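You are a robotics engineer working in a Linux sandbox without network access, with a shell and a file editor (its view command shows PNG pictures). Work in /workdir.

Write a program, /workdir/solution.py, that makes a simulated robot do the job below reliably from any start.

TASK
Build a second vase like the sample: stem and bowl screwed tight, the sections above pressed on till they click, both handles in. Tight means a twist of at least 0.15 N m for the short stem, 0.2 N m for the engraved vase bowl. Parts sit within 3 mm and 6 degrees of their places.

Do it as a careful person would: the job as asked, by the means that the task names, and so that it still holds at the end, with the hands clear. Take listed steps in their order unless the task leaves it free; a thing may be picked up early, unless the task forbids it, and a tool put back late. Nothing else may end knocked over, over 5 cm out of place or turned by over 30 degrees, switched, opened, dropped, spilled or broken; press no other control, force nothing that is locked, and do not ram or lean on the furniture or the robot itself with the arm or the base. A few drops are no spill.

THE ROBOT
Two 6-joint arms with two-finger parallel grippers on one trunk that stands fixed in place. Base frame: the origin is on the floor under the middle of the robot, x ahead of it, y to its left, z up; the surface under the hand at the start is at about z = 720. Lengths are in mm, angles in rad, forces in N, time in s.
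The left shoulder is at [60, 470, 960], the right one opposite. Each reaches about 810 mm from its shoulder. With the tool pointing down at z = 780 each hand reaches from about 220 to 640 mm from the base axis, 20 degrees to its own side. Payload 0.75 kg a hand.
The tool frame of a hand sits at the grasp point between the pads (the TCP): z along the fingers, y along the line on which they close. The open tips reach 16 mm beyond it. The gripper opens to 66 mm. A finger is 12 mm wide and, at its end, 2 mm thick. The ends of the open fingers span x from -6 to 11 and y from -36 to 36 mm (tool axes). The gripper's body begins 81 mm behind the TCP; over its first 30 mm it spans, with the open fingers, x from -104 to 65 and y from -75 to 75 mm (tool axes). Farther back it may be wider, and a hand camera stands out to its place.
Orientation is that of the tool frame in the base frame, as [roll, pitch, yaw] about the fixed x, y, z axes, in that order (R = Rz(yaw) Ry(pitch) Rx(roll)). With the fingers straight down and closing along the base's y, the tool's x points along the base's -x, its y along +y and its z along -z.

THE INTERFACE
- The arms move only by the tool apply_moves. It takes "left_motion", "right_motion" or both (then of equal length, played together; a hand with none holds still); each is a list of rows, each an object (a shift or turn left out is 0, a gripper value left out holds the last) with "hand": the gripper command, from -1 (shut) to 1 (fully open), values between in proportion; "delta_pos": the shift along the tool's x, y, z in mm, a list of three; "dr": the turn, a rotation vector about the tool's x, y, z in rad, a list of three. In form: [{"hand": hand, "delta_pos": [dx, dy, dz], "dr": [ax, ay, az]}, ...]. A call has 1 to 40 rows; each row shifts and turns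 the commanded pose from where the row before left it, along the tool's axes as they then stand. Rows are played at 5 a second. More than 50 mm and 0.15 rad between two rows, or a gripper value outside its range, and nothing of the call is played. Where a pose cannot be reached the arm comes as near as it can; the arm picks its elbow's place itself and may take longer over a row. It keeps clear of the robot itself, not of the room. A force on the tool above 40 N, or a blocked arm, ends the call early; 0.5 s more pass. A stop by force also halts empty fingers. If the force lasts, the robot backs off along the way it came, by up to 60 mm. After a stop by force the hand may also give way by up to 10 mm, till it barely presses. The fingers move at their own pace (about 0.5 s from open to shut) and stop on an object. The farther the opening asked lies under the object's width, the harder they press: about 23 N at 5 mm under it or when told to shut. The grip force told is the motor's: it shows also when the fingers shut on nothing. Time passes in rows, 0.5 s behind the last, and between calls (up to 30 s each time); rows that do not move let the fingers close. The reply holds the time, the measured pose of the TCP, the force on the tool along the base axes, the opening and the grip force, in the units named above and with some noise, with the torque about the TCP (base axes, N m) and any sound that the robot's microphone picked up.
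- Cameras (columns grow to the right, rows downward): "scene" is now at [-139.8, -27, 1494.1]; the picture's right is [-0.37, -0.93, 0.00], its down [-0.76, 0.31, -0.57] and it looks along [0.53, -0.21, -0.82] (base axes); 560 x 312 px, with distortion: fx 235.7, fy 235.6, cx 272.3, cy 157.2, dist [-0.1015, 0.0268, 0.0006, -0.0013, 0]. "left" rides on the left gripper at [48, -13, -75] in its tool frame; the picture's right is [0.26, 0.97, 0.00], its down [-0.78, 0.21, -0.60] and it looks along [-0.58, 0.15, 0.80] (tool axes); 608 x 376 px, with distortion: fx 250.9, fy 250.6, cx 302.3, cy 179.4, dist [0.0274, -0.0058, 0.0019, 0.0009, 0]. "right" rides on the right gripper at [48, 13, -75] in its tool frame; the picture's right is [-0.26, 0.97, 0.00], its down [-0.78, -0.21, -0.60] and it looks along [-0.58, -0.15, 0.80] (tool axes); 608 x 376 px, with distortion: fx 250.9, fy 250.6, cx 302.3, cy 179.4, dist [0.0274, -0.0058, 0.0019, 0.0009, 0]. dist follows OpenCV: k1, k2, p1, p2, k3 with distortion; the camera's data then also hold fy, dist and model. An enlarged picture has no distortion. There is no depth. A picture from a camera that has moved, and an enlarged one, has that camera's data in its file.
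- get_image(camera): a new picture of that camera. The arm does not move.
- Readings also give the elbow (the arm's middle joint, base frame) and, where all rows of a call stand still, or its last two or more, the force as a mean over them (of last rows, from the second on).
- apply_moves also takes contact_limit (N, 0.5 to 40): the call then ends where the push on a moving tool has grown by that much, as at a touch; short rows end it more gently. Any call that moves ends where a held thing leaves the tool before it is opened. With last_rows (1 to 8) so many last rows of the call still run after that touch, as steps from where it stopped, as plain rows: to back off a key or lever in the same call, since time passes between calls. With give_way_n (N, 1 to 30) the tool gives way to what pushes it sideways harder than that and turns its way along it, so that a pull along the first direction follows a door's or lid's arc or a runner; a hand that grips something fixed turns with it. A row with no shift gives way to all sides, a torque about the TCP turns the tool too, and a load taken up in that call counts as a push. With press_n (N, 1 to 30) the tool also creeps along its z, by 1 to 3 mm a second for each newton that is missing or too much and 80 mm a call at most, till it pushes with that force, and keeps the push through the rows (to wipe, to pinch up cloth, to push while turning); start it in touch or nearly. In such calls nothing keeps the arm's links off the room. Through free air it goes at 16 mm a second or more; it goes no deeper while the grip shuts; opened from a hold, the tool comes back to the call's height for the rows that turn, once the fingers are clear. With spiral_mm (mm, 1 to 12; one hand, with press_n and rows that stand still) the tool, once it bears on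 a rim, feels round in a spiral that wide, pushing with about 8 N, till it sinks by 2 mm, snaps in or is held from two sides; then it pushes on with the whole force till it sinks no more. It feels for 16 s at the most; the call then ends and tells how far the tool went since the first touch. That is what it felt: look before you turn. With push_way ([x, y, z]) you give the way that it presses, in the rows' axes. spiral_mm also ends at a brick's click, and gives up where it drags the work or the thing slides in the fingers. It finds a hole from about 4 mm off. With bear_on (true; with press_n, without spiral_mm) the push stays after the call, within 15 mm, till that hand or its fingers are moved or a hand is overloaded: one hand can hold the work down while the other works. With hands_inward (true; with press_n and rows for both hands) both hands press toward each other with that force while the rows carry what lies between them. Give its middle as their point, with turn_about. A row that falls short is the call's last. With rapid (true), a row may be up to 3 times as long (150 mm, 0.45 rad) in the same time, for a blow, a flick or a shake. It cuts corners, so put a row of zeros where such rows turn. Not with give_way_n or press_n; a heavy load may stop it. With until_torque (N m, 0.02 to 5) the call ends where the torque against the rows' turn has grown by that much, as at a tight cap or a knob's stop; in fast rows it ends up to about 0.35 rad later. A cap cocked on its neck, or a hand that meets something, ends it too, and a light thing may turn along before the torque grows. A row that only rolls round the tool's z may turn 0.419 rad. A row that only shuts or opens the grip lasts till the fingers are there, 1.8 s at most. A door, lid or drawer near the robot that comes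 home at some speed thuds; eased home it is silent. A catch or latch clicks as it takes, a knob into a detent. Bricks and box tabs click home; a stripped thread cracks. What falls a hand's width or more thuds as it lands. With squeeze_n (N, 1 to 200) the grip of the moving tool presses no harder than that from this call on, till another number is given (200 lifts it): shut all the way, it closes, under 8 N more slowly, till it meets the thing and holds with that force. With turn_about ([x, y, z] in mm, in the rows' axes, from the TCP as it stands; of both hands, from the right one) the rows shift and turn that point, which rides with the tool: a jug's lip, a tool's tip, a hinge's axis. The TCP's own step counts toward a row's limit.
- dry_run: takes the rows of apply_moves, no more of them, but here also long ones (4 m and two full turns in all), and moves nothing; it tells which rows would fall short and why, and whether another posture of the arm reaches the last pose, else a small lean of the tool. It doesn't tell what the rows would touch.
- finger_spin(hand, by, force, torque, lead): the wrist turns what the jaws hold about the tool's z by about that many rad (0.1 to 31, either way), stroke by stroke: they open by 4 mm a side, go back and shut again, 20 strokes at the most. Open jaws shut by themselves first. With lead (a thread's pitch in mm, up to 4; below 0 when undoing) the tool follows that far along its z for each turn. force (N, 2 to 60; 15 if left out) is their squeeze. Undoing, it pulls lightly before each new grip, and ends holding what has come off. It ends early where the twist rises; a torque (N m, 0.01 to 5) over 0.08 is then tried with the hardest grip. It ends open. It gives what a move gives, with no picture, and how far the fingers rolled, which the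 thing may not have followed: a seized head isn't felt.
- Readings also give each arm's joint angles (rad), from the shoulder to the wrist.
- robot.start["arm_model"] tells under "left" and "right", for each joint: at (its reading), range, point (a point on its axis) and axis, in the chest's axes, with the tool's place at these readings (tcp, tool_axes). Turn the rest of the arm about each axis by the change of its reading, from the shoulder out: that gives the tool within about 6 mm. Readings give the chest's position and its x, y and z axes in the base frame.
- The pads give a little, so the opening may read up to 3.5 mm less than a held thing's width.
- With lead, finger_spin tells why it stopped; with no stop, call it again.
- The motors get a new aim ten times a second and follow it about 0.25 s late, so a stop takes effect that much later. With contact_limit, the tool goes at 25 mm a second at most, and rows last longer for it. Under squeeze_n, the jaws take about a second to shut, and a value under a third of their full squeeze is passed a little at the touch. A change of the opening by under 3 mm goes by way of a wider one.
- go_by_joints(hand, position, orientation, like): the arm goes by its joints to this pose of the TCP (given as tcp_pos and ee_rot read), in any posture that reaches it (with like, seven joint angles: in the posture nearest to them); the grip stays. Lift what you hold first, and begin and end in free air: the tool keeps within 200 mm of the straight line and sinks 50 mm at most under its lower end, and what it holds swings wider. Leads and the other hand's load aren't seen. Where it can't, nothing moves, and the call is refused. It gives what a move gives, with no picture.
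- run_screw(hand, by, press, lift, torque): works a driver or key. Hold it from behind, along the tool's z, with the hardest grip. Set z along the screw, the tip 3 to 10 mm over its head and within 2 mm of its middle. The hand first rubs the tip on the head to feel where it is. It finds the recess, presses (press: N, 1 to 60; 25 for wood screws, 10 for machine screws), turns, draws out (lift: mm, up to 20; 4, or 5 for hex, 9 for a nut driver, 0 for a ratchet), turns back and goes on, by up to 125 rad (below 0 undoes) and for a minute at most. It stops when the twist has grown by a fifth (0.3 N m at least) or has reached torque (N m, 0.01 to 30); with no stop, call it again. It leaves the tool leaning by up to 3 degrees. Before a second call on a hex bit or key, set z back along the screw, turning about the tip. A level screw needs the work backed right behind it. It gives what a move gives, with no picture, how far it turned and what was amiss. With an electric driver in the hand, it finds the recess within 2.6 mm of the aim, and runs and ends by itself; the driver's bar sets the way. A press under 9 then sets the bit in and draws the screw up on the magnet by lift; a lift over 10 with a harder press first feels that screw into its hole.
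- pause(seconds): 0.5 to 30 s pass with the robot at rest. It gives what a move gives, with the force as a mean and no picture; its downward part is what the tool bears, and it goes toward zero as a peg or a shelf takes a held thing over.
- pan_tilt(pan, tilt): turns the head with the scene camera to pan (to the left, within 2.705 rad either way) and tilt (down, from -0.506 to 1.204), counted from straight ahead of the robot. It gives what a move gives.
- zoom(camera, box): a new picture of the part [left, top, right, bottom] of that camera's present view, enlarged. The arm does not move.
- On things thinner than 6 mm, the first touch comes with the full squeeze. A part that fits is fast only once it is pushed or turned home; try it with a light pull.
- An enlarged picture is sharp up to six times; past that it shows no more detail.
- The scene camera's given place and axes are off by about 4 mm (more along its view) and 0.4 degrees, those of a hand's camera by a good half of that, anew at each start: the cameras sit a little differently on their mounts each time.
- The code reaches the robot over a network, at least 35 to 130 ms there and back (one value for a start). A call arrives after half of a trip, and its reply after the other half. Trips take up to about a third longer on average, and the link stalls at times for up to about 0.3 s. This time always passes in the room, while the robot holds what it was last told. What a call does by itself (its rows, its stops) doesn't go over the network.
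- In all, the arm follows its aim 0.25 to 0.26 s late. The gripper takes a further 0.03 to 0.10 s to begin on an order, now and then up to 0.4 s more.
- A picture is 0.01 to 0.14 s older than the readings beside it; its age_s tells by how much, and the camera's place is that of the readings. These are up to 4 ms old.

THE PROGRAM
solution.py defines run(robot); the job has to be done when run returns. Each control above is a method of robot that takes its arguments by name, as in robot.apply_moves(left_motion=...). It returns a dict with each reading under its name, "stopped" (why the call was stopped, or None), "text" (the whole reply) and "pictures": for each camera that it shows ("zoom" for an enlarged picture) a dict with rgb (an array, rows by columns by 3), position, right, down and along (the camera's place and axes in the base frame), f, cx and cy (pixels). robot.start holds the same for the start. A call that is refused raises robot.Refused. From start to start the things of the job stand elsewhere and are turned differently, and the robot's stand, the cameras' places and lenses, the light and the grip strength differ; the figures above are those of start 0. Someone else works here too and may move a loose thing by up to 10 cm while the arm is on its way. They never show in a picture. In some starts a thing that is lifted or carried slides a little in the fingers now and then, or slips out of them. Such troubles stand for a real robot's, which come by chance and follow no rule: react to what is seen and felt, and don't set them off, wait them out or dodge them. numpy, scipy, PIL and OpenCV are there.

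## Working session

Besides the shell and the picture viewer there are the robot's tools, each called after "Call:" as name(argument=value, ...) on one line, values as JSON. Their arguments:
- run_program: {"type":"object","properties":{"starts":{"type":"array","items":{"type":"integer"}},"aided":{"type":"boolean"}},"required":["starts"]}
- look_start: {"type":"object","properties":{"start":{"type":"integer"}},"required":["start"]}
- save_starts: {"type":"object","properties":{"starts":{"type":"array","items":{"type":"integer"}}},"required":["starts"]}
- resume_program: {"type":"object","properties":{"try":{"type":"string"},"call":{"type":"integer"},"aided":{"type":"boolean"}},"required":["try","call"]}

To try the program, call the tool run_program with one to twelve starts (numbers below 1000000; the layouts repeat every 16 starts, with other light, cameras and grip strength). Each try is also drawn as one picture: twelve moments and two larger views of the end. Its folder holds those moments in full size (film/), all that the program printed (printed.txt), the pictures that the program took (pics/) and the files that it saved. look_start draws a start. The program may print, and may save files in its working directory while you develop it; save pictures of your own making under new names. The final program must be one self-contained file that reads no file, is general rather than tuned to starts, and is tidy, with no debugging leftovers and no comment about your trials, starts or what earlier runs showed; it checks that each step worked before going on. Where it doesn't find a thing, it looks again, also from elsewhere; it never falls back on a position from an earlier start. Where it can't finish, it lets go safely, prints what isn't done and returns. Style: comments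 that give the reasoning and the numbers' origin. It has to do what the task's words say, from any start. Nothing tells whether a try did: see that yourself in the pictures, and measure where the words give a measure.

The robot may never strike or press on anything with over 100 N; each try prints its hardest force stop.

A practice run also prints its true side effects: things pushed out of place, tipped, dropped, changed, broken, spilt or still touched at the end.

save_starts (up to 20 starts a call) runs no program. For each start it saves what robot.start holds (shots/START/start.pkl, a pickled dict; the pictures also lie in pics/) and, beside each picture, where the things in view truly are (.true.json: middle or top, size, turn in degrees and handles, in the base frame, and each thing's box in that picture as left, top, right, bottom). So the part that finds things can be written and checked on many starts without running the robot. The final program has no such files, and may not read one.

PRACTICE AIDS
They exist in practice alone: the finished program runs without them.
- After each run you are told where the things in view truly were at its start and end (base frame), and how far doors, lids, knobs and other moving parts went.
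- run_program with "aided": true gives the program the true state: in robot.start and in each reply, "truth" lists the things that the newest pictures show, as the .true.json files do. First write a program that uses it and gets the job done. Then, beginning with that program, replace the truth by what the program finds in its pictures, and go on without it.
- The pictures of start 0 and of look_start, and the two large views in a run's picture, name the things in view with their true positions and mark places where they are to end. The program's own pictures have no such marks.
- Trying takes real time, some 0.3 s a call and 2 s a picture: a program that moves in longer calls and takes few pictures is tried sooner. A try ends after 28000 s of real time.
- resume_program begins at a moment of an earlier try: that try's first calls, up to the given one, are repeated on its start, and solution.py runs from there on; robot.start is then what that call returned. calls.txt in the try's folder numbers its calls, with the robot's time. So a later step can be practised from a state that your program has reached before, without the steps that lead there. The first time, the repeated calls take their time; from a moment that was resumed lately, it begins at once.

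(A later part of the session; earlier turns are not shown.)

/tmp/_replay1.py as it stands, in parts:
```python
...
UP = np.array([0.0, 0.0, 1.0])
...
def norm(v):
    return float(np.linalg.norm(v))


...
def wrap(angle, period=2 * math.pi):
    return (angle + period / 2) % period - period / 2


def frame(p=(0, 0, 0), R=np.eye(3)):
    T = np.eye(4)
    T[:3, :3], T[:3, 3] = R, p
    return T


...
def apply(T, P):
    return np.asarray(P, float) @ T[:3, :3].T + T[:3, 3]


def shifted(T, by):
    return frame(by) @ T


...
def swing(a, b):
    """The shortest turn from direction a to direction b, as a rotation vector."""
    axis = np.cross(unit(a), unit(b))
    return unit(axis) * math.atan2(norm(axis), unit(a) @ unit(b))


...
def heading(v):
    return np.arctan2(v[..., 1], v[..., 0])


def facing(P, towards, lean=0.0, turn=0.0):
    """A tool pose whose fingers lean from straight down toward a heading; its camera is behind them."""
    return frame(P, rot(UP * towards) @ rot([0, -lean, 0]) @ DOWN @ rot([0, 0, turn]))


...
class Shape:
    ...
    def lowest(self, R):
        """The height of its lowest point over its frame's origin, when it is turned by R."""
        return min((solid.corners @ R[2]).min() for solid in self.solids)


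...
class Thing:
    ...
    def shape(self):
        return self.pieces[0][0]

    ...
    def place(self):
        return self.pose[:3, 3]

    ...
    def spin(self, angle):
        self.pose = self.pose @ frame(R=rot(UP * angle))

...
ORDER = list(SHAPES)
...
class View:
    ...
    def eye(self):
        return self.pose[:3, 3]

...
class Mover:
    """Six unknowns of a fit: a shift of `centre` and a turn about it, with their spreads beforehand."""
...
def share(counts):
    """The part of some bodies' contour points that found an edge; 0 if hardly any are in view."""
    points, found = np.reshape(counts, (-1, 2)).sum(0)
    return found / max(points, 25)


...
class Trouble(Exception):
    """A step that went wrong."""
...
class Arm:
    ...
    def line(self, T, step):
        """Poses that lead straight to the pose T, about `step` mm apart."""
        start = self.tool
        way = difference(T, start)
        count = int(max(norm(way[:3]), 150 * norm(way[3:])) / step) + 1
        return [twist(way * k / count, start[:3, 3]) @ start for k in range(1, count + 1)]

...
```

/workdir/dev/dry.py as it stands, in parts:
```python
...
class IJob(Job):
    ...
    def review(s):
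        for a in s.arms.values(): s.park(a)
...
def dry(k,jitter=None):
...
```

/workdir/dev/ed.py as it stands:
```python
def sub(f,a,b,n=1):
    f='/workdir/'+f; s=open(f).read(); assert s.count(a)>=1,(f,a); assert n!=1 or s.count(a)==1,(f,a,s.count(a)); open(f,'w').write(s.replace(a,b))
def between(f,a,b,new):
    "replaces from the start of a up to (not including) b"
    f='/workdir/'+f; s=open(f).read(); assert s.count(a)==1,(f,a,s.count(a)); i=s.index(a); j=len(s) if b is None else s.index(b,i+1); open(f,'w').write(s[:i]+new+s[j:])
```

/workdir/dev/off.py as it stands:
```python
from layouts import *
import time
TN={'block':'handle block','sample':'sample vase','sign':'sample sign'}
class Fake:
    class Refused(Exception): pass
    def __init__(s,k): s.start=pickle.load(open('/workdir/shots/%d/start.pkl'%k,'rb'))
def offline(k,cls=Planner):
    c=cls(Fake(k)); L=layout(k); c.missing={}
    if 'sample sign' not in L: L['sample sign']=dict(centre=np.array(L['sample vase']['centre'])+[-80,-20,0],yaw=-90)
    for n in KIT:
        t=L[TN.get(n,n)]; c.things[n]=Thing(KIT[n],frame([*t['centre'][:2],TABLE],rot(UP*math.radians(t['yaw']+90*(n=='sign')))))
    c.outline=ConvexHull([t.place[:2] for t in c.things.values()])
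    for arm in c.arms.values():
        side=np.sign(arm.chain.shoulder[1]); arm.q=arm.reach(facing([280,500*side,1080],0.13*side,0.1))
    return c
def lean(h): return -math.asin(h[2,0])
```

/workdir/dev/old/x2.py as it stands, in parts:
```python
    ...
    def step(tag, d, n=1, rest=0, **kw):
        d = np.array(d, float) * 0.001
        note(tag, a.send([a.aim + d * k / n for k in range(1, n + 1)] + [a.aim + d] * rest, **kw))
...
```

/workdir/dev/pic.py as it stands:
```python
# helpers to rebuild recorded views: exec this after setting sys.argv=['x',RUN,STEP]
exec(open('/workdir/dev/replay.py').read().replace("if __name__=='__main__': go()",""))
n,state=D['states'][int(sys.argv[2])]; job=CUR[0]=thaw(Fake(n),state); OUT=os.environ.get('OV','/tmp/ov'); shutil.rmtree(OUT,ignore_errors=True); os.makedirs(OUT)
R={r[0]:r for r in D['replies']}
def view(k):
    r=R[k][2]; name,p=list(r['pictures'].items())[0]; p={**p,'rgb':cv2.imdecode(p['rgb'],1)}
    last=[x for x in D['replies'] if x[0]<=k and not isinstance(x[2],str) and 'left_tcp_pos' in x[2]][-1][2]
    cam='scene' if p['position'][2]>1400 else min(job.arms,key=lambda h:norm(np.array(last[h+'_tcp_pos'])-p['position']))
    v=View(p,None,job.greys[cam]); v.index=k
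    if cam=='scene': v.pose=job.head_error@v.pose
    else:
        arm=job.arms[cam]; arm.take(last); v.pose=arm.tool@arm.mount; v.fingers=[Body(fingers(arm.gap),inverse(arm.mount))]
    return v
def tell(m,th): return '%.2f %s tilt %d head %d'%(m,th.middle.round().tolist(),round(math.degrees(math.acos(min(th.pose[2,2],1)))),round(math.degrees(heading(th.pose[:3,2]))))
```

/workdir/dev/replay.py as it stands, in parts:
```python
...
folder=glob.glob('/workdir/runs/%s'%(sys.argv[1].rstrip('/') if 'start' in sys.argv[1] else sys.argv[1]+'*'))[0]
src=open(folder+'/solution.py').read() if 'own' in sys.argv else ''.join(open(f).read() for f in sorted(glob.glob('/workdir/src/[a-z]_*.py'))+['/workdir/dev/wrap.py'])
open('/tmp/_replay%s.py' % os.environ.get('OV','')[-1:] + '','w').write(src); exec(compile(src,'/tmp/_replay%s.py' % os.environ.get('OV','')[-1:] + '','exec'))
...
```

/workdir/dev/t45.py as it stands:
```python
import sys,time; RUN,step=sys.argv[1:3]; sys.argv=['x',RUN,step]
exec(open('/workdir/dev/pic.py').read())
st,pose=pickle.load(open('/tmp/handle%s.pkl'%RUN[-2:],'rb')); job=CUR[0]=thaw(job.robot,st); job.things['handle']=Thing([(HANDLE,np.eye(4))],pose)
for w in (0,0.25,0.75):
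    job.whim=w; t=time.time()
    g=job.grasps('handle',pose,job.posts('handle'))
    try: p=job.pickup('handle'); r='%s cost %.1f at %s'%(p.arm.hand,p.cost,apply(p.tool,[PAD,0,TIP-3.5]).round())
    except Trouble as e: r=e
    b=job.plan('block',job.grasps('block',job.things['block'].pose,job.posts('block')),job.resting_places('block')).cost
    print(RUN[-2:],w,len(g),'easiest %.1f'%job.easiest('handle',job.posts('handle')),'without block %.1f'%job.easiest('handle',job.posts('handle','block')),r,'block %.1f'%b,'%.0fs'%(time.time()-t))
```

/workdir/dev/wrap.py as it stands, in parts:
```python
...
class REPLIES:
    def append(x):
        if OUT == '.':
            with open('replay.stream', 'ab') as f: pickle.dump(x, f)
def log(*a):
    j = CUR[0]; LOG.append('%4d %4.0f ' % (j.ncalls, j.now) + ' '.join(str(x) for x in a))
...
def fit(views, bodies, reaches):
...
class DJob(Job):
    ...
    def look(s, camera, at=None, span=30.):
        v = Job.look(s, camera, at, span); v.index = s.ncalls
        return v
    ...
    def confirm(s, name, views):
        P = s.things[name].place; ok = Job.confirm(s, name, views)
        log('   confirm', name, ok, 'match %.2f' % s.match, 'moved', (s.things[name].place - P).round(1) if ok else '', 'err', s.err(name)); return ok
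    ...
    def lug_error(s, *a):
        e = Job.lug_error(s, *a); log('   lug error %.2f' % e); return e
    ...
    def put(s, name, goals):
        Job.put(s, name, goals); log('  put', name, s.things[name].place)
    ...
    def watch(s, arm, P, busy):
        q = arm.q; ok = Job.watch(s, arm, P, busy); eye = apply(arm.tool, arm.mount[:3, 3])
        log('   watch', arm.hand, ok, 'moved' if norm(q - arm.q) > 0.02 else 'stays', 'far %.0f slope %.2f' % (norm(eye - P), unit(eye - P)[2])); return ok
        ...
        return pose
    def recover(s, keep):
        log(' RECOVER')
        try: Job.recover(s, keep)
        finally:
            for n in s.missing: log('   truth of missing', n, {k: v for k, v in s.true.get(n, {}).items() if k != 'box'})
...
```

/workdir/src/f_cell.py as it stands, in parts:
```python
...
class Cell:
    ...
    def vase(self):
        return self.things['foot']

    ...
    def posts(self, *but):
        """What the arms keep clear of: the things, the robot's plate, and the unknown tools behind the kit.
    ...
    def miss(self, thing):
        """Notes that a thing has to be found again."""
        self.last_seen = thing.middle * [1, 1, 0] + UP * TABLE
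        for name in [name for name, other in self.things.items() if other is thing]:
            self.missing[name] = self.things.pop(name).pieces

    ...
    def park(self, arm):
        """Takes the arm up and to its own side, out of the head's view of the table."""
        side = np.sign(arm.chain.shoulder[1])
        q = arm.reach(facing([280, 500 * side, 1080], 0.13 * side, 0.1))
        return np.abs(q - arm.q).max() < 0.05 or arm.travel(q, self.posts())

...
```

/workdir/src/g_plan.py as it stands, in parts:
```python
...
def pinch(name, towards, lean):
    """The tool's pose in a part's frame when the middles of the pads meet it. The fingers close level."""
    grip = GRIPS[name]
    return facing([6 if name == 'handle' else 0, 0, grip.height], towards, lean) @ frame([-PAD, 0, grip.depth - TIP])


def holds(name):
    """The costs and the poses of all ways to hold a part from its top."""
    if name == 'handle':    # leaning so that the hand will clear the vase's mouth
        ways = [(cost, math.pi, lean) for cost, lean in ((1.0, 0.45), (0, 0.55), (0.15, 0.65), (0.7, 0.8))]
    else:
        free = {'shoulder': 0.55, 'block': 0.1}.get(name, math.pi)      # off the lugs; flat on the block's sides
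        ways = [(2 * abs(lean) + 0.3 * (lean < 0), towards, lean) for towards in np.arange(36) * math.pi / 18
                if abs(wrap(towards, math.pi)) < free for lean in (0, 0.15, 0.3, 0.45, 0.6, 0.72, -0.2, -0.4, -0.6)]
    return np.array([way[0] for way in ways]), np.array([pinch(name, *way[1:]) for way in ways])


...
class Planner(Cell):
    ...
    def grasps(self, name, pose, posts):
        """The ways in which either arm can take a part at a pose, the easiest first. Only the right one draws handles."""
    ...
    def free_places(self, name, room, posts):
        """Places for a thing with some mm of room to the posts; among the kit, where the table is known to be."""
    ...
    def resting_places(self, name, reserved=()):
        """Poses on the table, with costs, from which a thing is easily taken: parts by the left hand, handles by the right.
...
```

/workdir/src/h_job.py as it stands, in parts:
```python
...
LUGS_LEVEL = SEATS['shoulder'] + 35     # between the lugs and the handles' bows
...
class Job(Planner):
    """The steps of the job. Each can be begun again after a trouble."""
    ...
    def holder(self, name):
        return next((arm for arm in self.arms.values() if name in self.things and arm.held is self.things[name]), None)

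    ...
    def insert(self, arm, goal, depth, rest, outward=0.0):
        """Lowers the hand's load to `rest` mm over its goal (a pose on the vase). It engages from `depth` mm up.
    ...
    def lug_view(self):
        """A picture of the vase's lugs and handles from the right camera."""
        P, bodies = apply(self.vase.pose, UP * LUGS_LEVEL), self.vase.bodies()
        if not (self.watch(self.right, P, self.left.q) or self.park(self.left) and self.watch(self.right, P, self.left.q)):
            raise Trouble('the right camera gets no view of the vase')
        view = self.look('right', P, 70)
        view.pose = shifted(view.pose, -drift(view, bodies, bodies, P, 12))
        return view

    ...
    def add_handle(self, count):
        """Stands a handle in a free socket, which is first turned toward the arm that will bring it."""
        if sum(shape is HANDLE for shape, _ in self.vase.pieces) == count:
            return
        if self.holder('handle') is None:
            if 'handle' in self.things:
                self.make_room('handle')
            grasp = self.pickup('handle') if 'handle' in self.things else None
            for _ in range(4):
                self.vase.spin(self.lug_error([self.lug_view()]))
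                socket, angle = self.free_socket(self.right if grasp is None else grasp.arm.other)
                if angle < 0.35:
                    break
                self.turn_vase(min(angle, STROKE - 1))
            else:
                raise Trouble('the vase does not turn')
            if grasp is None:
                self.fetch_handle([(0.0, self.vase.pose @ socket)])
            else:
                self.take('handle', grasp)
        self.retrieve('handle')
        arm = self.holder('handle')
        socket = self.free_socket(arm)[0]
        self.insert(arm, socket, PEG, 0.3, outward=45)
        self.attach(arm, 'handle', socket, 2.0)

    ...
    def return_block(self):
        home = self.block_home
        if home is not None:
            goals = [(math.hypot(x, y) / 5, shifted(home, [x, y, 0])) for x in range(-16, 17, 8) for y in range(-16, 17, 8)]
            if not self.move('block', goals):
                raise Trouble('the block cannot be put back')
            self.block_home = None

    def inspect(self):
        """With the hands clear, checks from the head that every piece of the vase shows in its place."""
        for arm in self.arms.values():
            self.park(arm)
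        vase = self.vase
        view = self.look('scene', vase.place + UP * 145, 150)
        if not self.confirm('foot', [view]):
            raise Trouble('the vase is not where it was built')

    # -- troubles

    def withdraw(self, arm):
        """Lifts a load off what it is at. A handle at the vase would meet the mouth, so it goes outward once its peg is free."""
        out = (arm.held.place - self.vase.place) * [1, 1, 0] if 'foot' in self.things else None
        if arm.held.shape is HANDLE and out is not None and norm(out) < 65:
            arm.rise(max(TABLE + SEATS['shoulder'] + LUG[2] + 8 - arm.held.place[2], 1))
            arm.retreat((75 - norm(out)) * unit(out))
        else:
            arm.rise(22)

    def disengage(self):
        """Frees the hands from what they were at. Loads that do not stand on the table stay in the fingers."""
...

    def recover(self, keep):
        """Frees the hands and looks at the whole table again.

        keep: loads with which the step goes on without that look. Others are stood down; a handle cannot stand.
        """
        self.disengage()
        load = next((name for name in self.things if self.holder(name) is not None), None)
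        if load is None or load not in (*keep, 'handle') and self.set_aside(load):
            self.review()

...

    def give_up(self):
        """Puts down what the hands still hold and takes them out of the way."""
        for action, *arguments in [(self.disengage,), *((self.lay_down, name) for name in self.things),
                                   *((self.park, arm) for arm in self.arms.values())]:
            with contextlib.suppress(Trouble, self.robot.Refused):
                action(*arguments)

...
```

```bash
cd /workdir; cat >> dev/t45.py <<'EOF'
job.whim=0; B=job.things['block']
print(' block',B.place.round(),round(heading(B.pose[:3,0]),2),'grasps',len(job.grasps('block',B.pose,job.posts('block'))),'without handle',len(job.grasps('block',B.pose,job.posts('block','handle'))),'no posts',len(job.grasps('block',B.pose,job.posts(*job.things))),'places',len(job.resting_places('block')),len(job.free_places('block',22,job.posts('block'))),'sign',job.things['sign'].place.round(),'vase',job.vase.place.round())
EOF
sed -i 's/for w in (0,0.25,0.75)/for w in (0,)/' dev/t45.py; export OMP_NUM_THREADS=1 OPENBLAS_NUM_THREADS=1; (for a in "56 13" "58 14"; do OV=/tmp/ov1 python3 dev/t45.py 036_start$a; done) & (for a in "61 14" "63 13"; do OV=/tmp/ov2 python3 dev/t45.py 036_start$a; done); wait; grep -l "take block" runs/03*/log.txt runs/02[89]*/log.txt; cat dev/t28.py; cat dev/dry.py | head -60
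```

```text
61 0 149 easiest 0.8 without block 0.5 right cost 5.2 at [18. -0. 47.] block inf 3s
 block [ 281. -261.  720.] 0.11 grasps 0 without handle 5 no posts 9 places 60 546 sign [ 374. -333.  721.] vase [322.  78. 718.]
56 0 61 easiest 2.1 without block 0.1 right cost 5.6 at [18.  0. 47.] block inf 3s
 block [368. -90. 723.] 0.02 grasps 0 without handle 14 no posts 15 places 60 638 sign [ 473. -183.  723.] vase [350. 114. 722.]
58 0 0 easiest inf without block 0.1 no hand can pick up the fallen handle block inf 0s
 block [258. -97. 721.] 0.14 grasps 0 without handle 6 no posts 7 places 60 501 sign [ 372. -189.  722.] vase [345. 139. 718.]
63 0 43 easiest 1.4 without block 0.0 right cost 4.9 at [ 7.  0. 32.] block inf 4s
 block [ 275. -170.  720.] 0.05 grasps 0 without handle 6 no posts 10 places 60 584 sign [ 373. -235.  721.] vase [281.  53. 717.]
runs/031_start0/log.txt
runs/031_start11/log.txt
runs/036_start48/log.txt
runs/036_start61/log.txt
runs/028_start0/log.txt
runs/029_start13/log.txt
from dry import *
import copy
rng=np.random.default_rng(int(sys.argv[1]))
class HJob(IJob):
    def meeting(s,name,giver,*a):
        r=Job.meeting(s,name,giver,*a)
        if giver.held is not None: s.line.append('meet%.1f'%(r[0]))
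        return r
    def watch(s,*a): return Job.watch(s,*a)
def clone(c):
    memo={id(v):v for v in [*PARTS.values(),SIGN,c.robot]}
    return copy.deepcopy(c,memo)
bad=total=0
for k in map(int,sys.argv[2:]):
    c=offline(k,HJob); 
    for what,step,*args in c.steps():
        name=args[0] if step.__name__=='add' else 'handle' if step.__name__=='add_handle' else 'foot' if step.__name__=='prepare' else None
        if name and PARTS[name] in RESTS:
            shape=PARTS[name]; rests=[r for r in RESTS[shape] if r[2,2]<0.99]; rest=rests[rng.integers(len(rests))]
            d=clone(c); d.line=[]; t=time.time()
            if name=='handle':
                src=d.things['block'].place; d.things['block'].pieces.pop(); thing=Thing([(HANDLE,np.eye(4))],np.eye(4))
                for _ in range(2):
                    a=d.free_socket(d.right)[1]
                    if a>0.3: d.vase.pose=d.vase.pose@frame(R=rot(-UP*a))
            else:
                thing=d.things[name]; src=thing.place.copy(); d.vacated+=thing.posts()
            for _ in range(1000):
                P=src+(c.vase.place-src)*rng.uniform(0,1)+rng.normal(0,35,3); P[2]=TABLE; thing.pose=frame(P,rot(UP*rng.uniform(0,6.3)))@rest
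                if P[0]>225 and distance(placed(shape.balls,thing.pose),c.posts(name)[2:]).min()>-3: break
            d.things[name]=thing
            for a in d.arms.values(): d.park(a)
            def logged():
                try: getattr(d,step.__name__)(*args)
                except Trouble as e: d.line.append('!![%s %s]'%(e,'<'.join(f.name for f in traceback.extract_tb(e.__traceback__)[::-1][:3]))); raise
            keep=d.recover
            try:
                with contextlib.redirect_stdout(None): d.persist(lambda *a: logged(),*args)
            except Trouble: d.line.append('FAILED'); bad+=1
            total+=1
            line=[x for i,x in enumerate(d.line) if x not in d.line[:i] and not x.startswith('(^')]
            near=min(((distance(placed(shape.balls,frame(P)@rest),o.posts()).min(),n) for n,o in c.things.items() if n!=name))
            if any('!!' in x for x in line) or 'v' in os.environ: print(name,'tilt %.0f'%math.degrees(math.acos(rest[2,2])),'L%d'%k,P[:2].round(),'near',near[1],round(near[0]),' '.join(line)[:330],'| %.0fs'%(time.time()-t),flush=True)
        c.persist(step,*args)
print('failed',bad,'of',total)
# dry.py K...: runs the whole job on a layout with an ideal robot and ideal eyes
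import os
os.environ['OMP_NUM_THREADS']=os.environ['OPENBLAS_NUM_THREADS']='1'
from off import *
import traceback
import layouts
G=Job.seize.__globals__
G['pin_down']=lambda view,thing,others: 1.0*(thing.place[2]<TABLE+5)
G['track']=lambda *a: (1.0,np.eye(4))
Job.disagreement=lambda *a: np.eye(4)
class IArm(Arm):
    def play(s,poses,opening=None,**o):
        c=s.cell; c.rows+=len(poses); c.calls+=1
        for T in poses:
            s.command=T; q=s.chain.solve(T[None],[s.aim])[0]
            if np.isnan(q).any() or (q<s.chain.range[:,0]).any() or (q>s.chain.range[:,1]).any(): raise Trouble('short')
            s.aim=q
        s.q=s.aim.copy()
        if opening is not None: s.gap=opening
        if s.held is not None: s.held.pose=s.tool@s.hold
    def note_friction(s,*a): pass
    def skim(s,goal,posts):
        path=Arm.skim(s,goal,posts)
        if path is None: s.cell.line.append('(noskim)')
        else:
            z=(s.tool_at(path)@s.hold)[:,2,3]-TABLE
            if z.max()>max(z[0],z[-1])+5: s.cell.line.append('(^%.0f/%.0f)'%(z.max(),z[-1]))
        return path
    def close_on(s,thing,width,squeeze=0): s.gap=s.width=width; s.held=thing; s.carry(thing.pose)
    def press(s,force,rows=2): s.cell.heard='snap'; s.torque=vec(0,0,0.08+0.3*(force>15))
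    def touch_down(s): s.shift(-UP*3)
class IJob(Job):
    def survey(s):
        s.rows=s.calls=0; s.line=[]
        for a in s.arms.values(): a.__class__=IArm; a.friction=np.zeros((6,2)); a.aim=a.q.copy(); a.command=a.chain.pose(a.q)
    def look(s,*a): return None
    def confirm(s,*a): return True
    def regard(s,arm): pass
    def review(s):
        for a in s.arms.values(): s.park(a)
    def inspect(s): s.review()
    def observe(s,arm,joint,first=False):
        return arm.held.pose if arm.held is not None else max(s.vase.bodies(),key=lambda b:b.pose[2,3]).pose
    def lug_error(s): return 0.0
    def seize(s,name,g,*a):
        s.line.append('%s:%s%.2f/%.1f'%(name,g.arm.hand[0],lean(g.tool),g.cost) if g.cost>0.9 or g.arm is s.right or name=='foot' else name[:3]); Job.seize(s,name,g,*a)
    def put(s,name,goals): Job.put(s,name,goals); s.line.append('>%s'%s.things[name].place[:2].round().astype(int))
    def watch(s,arm,P,busy):
        q=arm.q; ok=Job.watch(s,arm,P,busy); eye=apply(arm.tool,arm.mount[:3,3])
        if norm(q-arm.q)>0.02 and (norm(eye-P)>310 or unit(eye-P)[2]>0.35): s.line.append('(w%.0f,%.2f)'%(norm(eye-P),unit(eye-P)[2]))
        return ok
    def turn_vase(s,a): s.line.append('turn%.1f'%a); Job.turn_vase(s,a)
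def dry(k,jitter=None):
    c=offline(k,IJob); t=time.time()
    if jitter: jitter(c)
    for what,step,*args in c.steps():
        def logged(*a):
            try: return step(*a)
            except Trouble as e: c.line.append('!![%s: %s %s]'%(what,e,'<'.join(f.name for f in traceback.extract_tb(e.__traceback__)[::-1][:3]))); raise
        try:
```

```bash
cd /workdir/dev; cat > /tmp/e4.py <<'EOF'
import sys; sys.path.insert(0,'/workdir/dev')
from ed import *
sub('src/g_plan.py','''    return np.array([way[0] for way in ways]), np.array([pinch(name, *way[1:]) for way in ways])
''','''    ways = [(cost + 1.5 * bool(x), shifted(pinch(name, *way), [x, 0, 0]))       # the block may be held near an end
            for cost, *way in ways for x in ((0, -34, 34) if name == 'block' else (0,))]
    return np.array([cost for cost, _ in ways]), np.array([tool for _, tool in ways])
''')
between('src/h_job.py','    def inspect(self):','    # -- troubles','''    def inspect(self):
        """With the hands clear, checks from the head that the vase shows in its place with both handles."""
        for count in (1, 2):        # puts in again what an earlier look has found missing
            self.add_handle(count)
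        self.return_block()
        for arm in self.arms.values():
            self.park(arm)
        vase = self.vase
        view = self.look('scene', vase.place + UP * 145, 150)
        if not self.confirm('foot', [view]):
            raise Trouble('the vase is not where it was built')
        vase.spin(self.lug_error([view]))
        bodies = vase.bodies(Mover(vase.place, 1, 0.005))
        counts = fit([(view, None)], bodies, (2, 1.2))
        for k in range(len(ORDER), len(bodies)):
            if counts[k, 0] > 20 and share(counts[k]) < 0.45:
                self.missing['handle'] = [(vase.pieces.pop(k)[0], np.eye(4))]
                raise Trouble('a handle is not in its socket')

''')
sub('src/h_job.py','for shape, _ in self.vase.pieces) == count:','for shape, _ in self.vase.pieces) >= count:')
between('src/h_job.py','    def recover(self, keep):','    def give_up(self):','''    def recover(self, keep, afresh):
        """Frees the hands and looks at the whole table again, unless the step can go on with one of the loads `keep`.

        afresh: whether that load is put down too and found anew, since it may not sit in the fingers as it is thought to.
        """
        self.disengage()
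        load = next((name for name in self.things if self.holder(name) is not None), None)
        if load in keep and not afresh:
            return
        if load is not None:
            self.lay_down(load)
        self.review()

    def persist(self, step, *arguments):
        """Does a step; after a trouble it looks again and tries anew, each time a little differently."""
        searches = 0
        for attempt in range(10):
            self.whim = 0.25 * np.clip(attempt - 1, 0, 5)
            try:
                if attempt:
                    self.recover((*arguments, 'handle'), afresh=attempt % 4 == 0)
                return step(*arguments)
            except (Trouble, self.robot.Refused) as trouble:
                print(f'Trouble: {trouble}')
            searches = 0 if self.complete else searches + 1
            if searches > 3:
                break
        raise Trouble('it fails again and again')

    def lay_down(self, name):
        """Puts a load on a free spot of the table, as nearly upright as the hand can. How it ends up remains to be seen."""
        arm, thing, goals = self.holder(name), self.things[name], []
        for P in sorted(self.free_places(name, 25, self.posts(name)), key=lambda P: norm(P - thing.place))[:120:4]:
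            for lean, turn in itertools.product((0, 0.3, 0.6), (0, 1.5, -1.5)):
                tool = facing(P, heading(P - arm.chain.shoulder) + turn, lean)
                R = (tool @ arm.hold)[:3, :3]
                goals.append((norm(P - thing.place) / 100 + 3 * norm(swing(R[:, 2], UP)) * (not arm.askew),
                              frame(P - R[:, 2] * [1, 1, 0] * thing.shape.height / 2 - UP * thing.shape.lowest(R), R)))
        self.put(name, goals)
        self.miss(thing)

''')
sub('src/h_job.py','''*((self.lay_down, name) for name in self.things),''','''*((self.lay_down, name) for name in self.things if self.holder(name)),''')
sub('dev/wrap.py','''    def recover(s, keep):
        log(' RECOVER')
        try: Job.recover(s, keep)''','''    def recover(s, *a, **k):
        log(' RECOVER')
        try: Job.recover(s, *a, **k)''')
sub('dev/dry.py','def lug_error(s): return 0.0','def lug_error(s,*a): return 0.0\n    def lug_view(s): assert s.watch(s.right, apply(s.vase.pose, UP * LUGS_LEVEL), s.left.q) or s.line.append("!!nolugview") or s.park(s.left) and s.watch(s.right, apply(s.vase.pose, UP * LUGS_LEVEL), s.left.q)')
sub('src/h_job.py','''        if not (self.watch(self.right, P, self.left.q) or self.park(self.left) and self.watch(self.right, P, self.left.q)):
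''','''        if not self.watch(self.right, P, self.left.q):
''')
EOF
python3 /tmp/e4.py; sed -n '/def give_up/,/def steps/p' ../src/h_job.py; cat off.py | head -40
```

```text
    def give_up(self):
        """Puts down what the hands still hold and takes them out of the way."""
        for action, *arguments in [(self.disengage,), *((self.lay_down, name) for name in self.things if self.holder(name)),
                                   *((self.park, arm) for arm in self.arms.values())]:
            with contextlib.suppress(Trouble, self.robot.Refused):
                action(*arguments)

    def steps(self):
from layouts import *
import time
TN={'block':'handle block','sample':'sample vase','sign':'sample sign'}
class Fake:
    class Refused(Exception): pass
    def __init__(s,k): s.start=pickle.load(open('/workdir/shots/%d/start.pkl'%k,'rb'))
def offline(k,cls=Planner):
    c=cls(Fake(k)); L=layout(k); c.missing={}
    if 'sample sign' not in L: L['sample sign']=dict(centre=np.array(L['sample vase']['centre'])+[-80,-20,0],yaw=-90)
    for n in KIT:
        t=L[TN.get(n,n)]; c.things[n]=Thing(KIT[n],frame([*t['centre'][:2],TABLE],rot(UP*math.radians(t['yaw']+90*(n=='sign')))))
    c.outline=ConvexHull([t.place[:2] for t in c.things.values()])
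    for arm in c.arms.values():
        side=np.sign(arm.chain.shoulder[1]); arm.q=arm.reach(facing([280,500*side,1080],0.13*side,0.1))
    return c
def lean(h): return -math.asin(h[2,0])
```

```bash
cd /workdir; wc -l src/*.py; cat dev/build.sh; ls dev | head -100; ls runs | tail -15
```

```text
    97 src/a_geom.py
   226 src/b_shapes.py
   101 src/c_parts.py
   442 src/d_vision.py
   542 src/e_arm.py
   362 src/f_cell.py
   257 src/g_plan.py
   608 src/h_job.py
  2635 total
#!/bin/bash
# build.sh [extra files]: concatenates the sources and the given files into solution.py
cd /workdir; cat src/[a-z]_*.py "$@" > solution.py; python3 -m py_compile solution.py && wc -l solution.py
_all.py
_exp.py
_state.py
base.py
build.sh
drops.py
dry.py
ed.py
fitprof.py
kin.py
layouts.py
lib.py
mont.py
off.py
old
pegs.py
pfit.py
pic.py
profiles.py
rect.py
replay.py
resume.sh
show.py
src_old
src_v029
src_v031
src_v032
src_v032a
src_v034
surv.py
t19.py
t20.py
t21.py
t22.py
t23.py
t24.py
t25.py
t26.py
t27.py
t28.py
t29.py
t30.py
t31.py
t32.py
t33.py
t34.py
t35.py
t36.py
t37.py
t38.py
t39.py
t40.py
t41.py
t42.py
t43.py
t44.py
t44.sh
t45.py
truth.py
wrap.py
033_start42
034_start0
035_start1
036_start48
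036_start49
036_start50
036_start51
036_start52
036_start53
036_start54
036_start55
036_start56
036_start58
036_start61
036_start63
```

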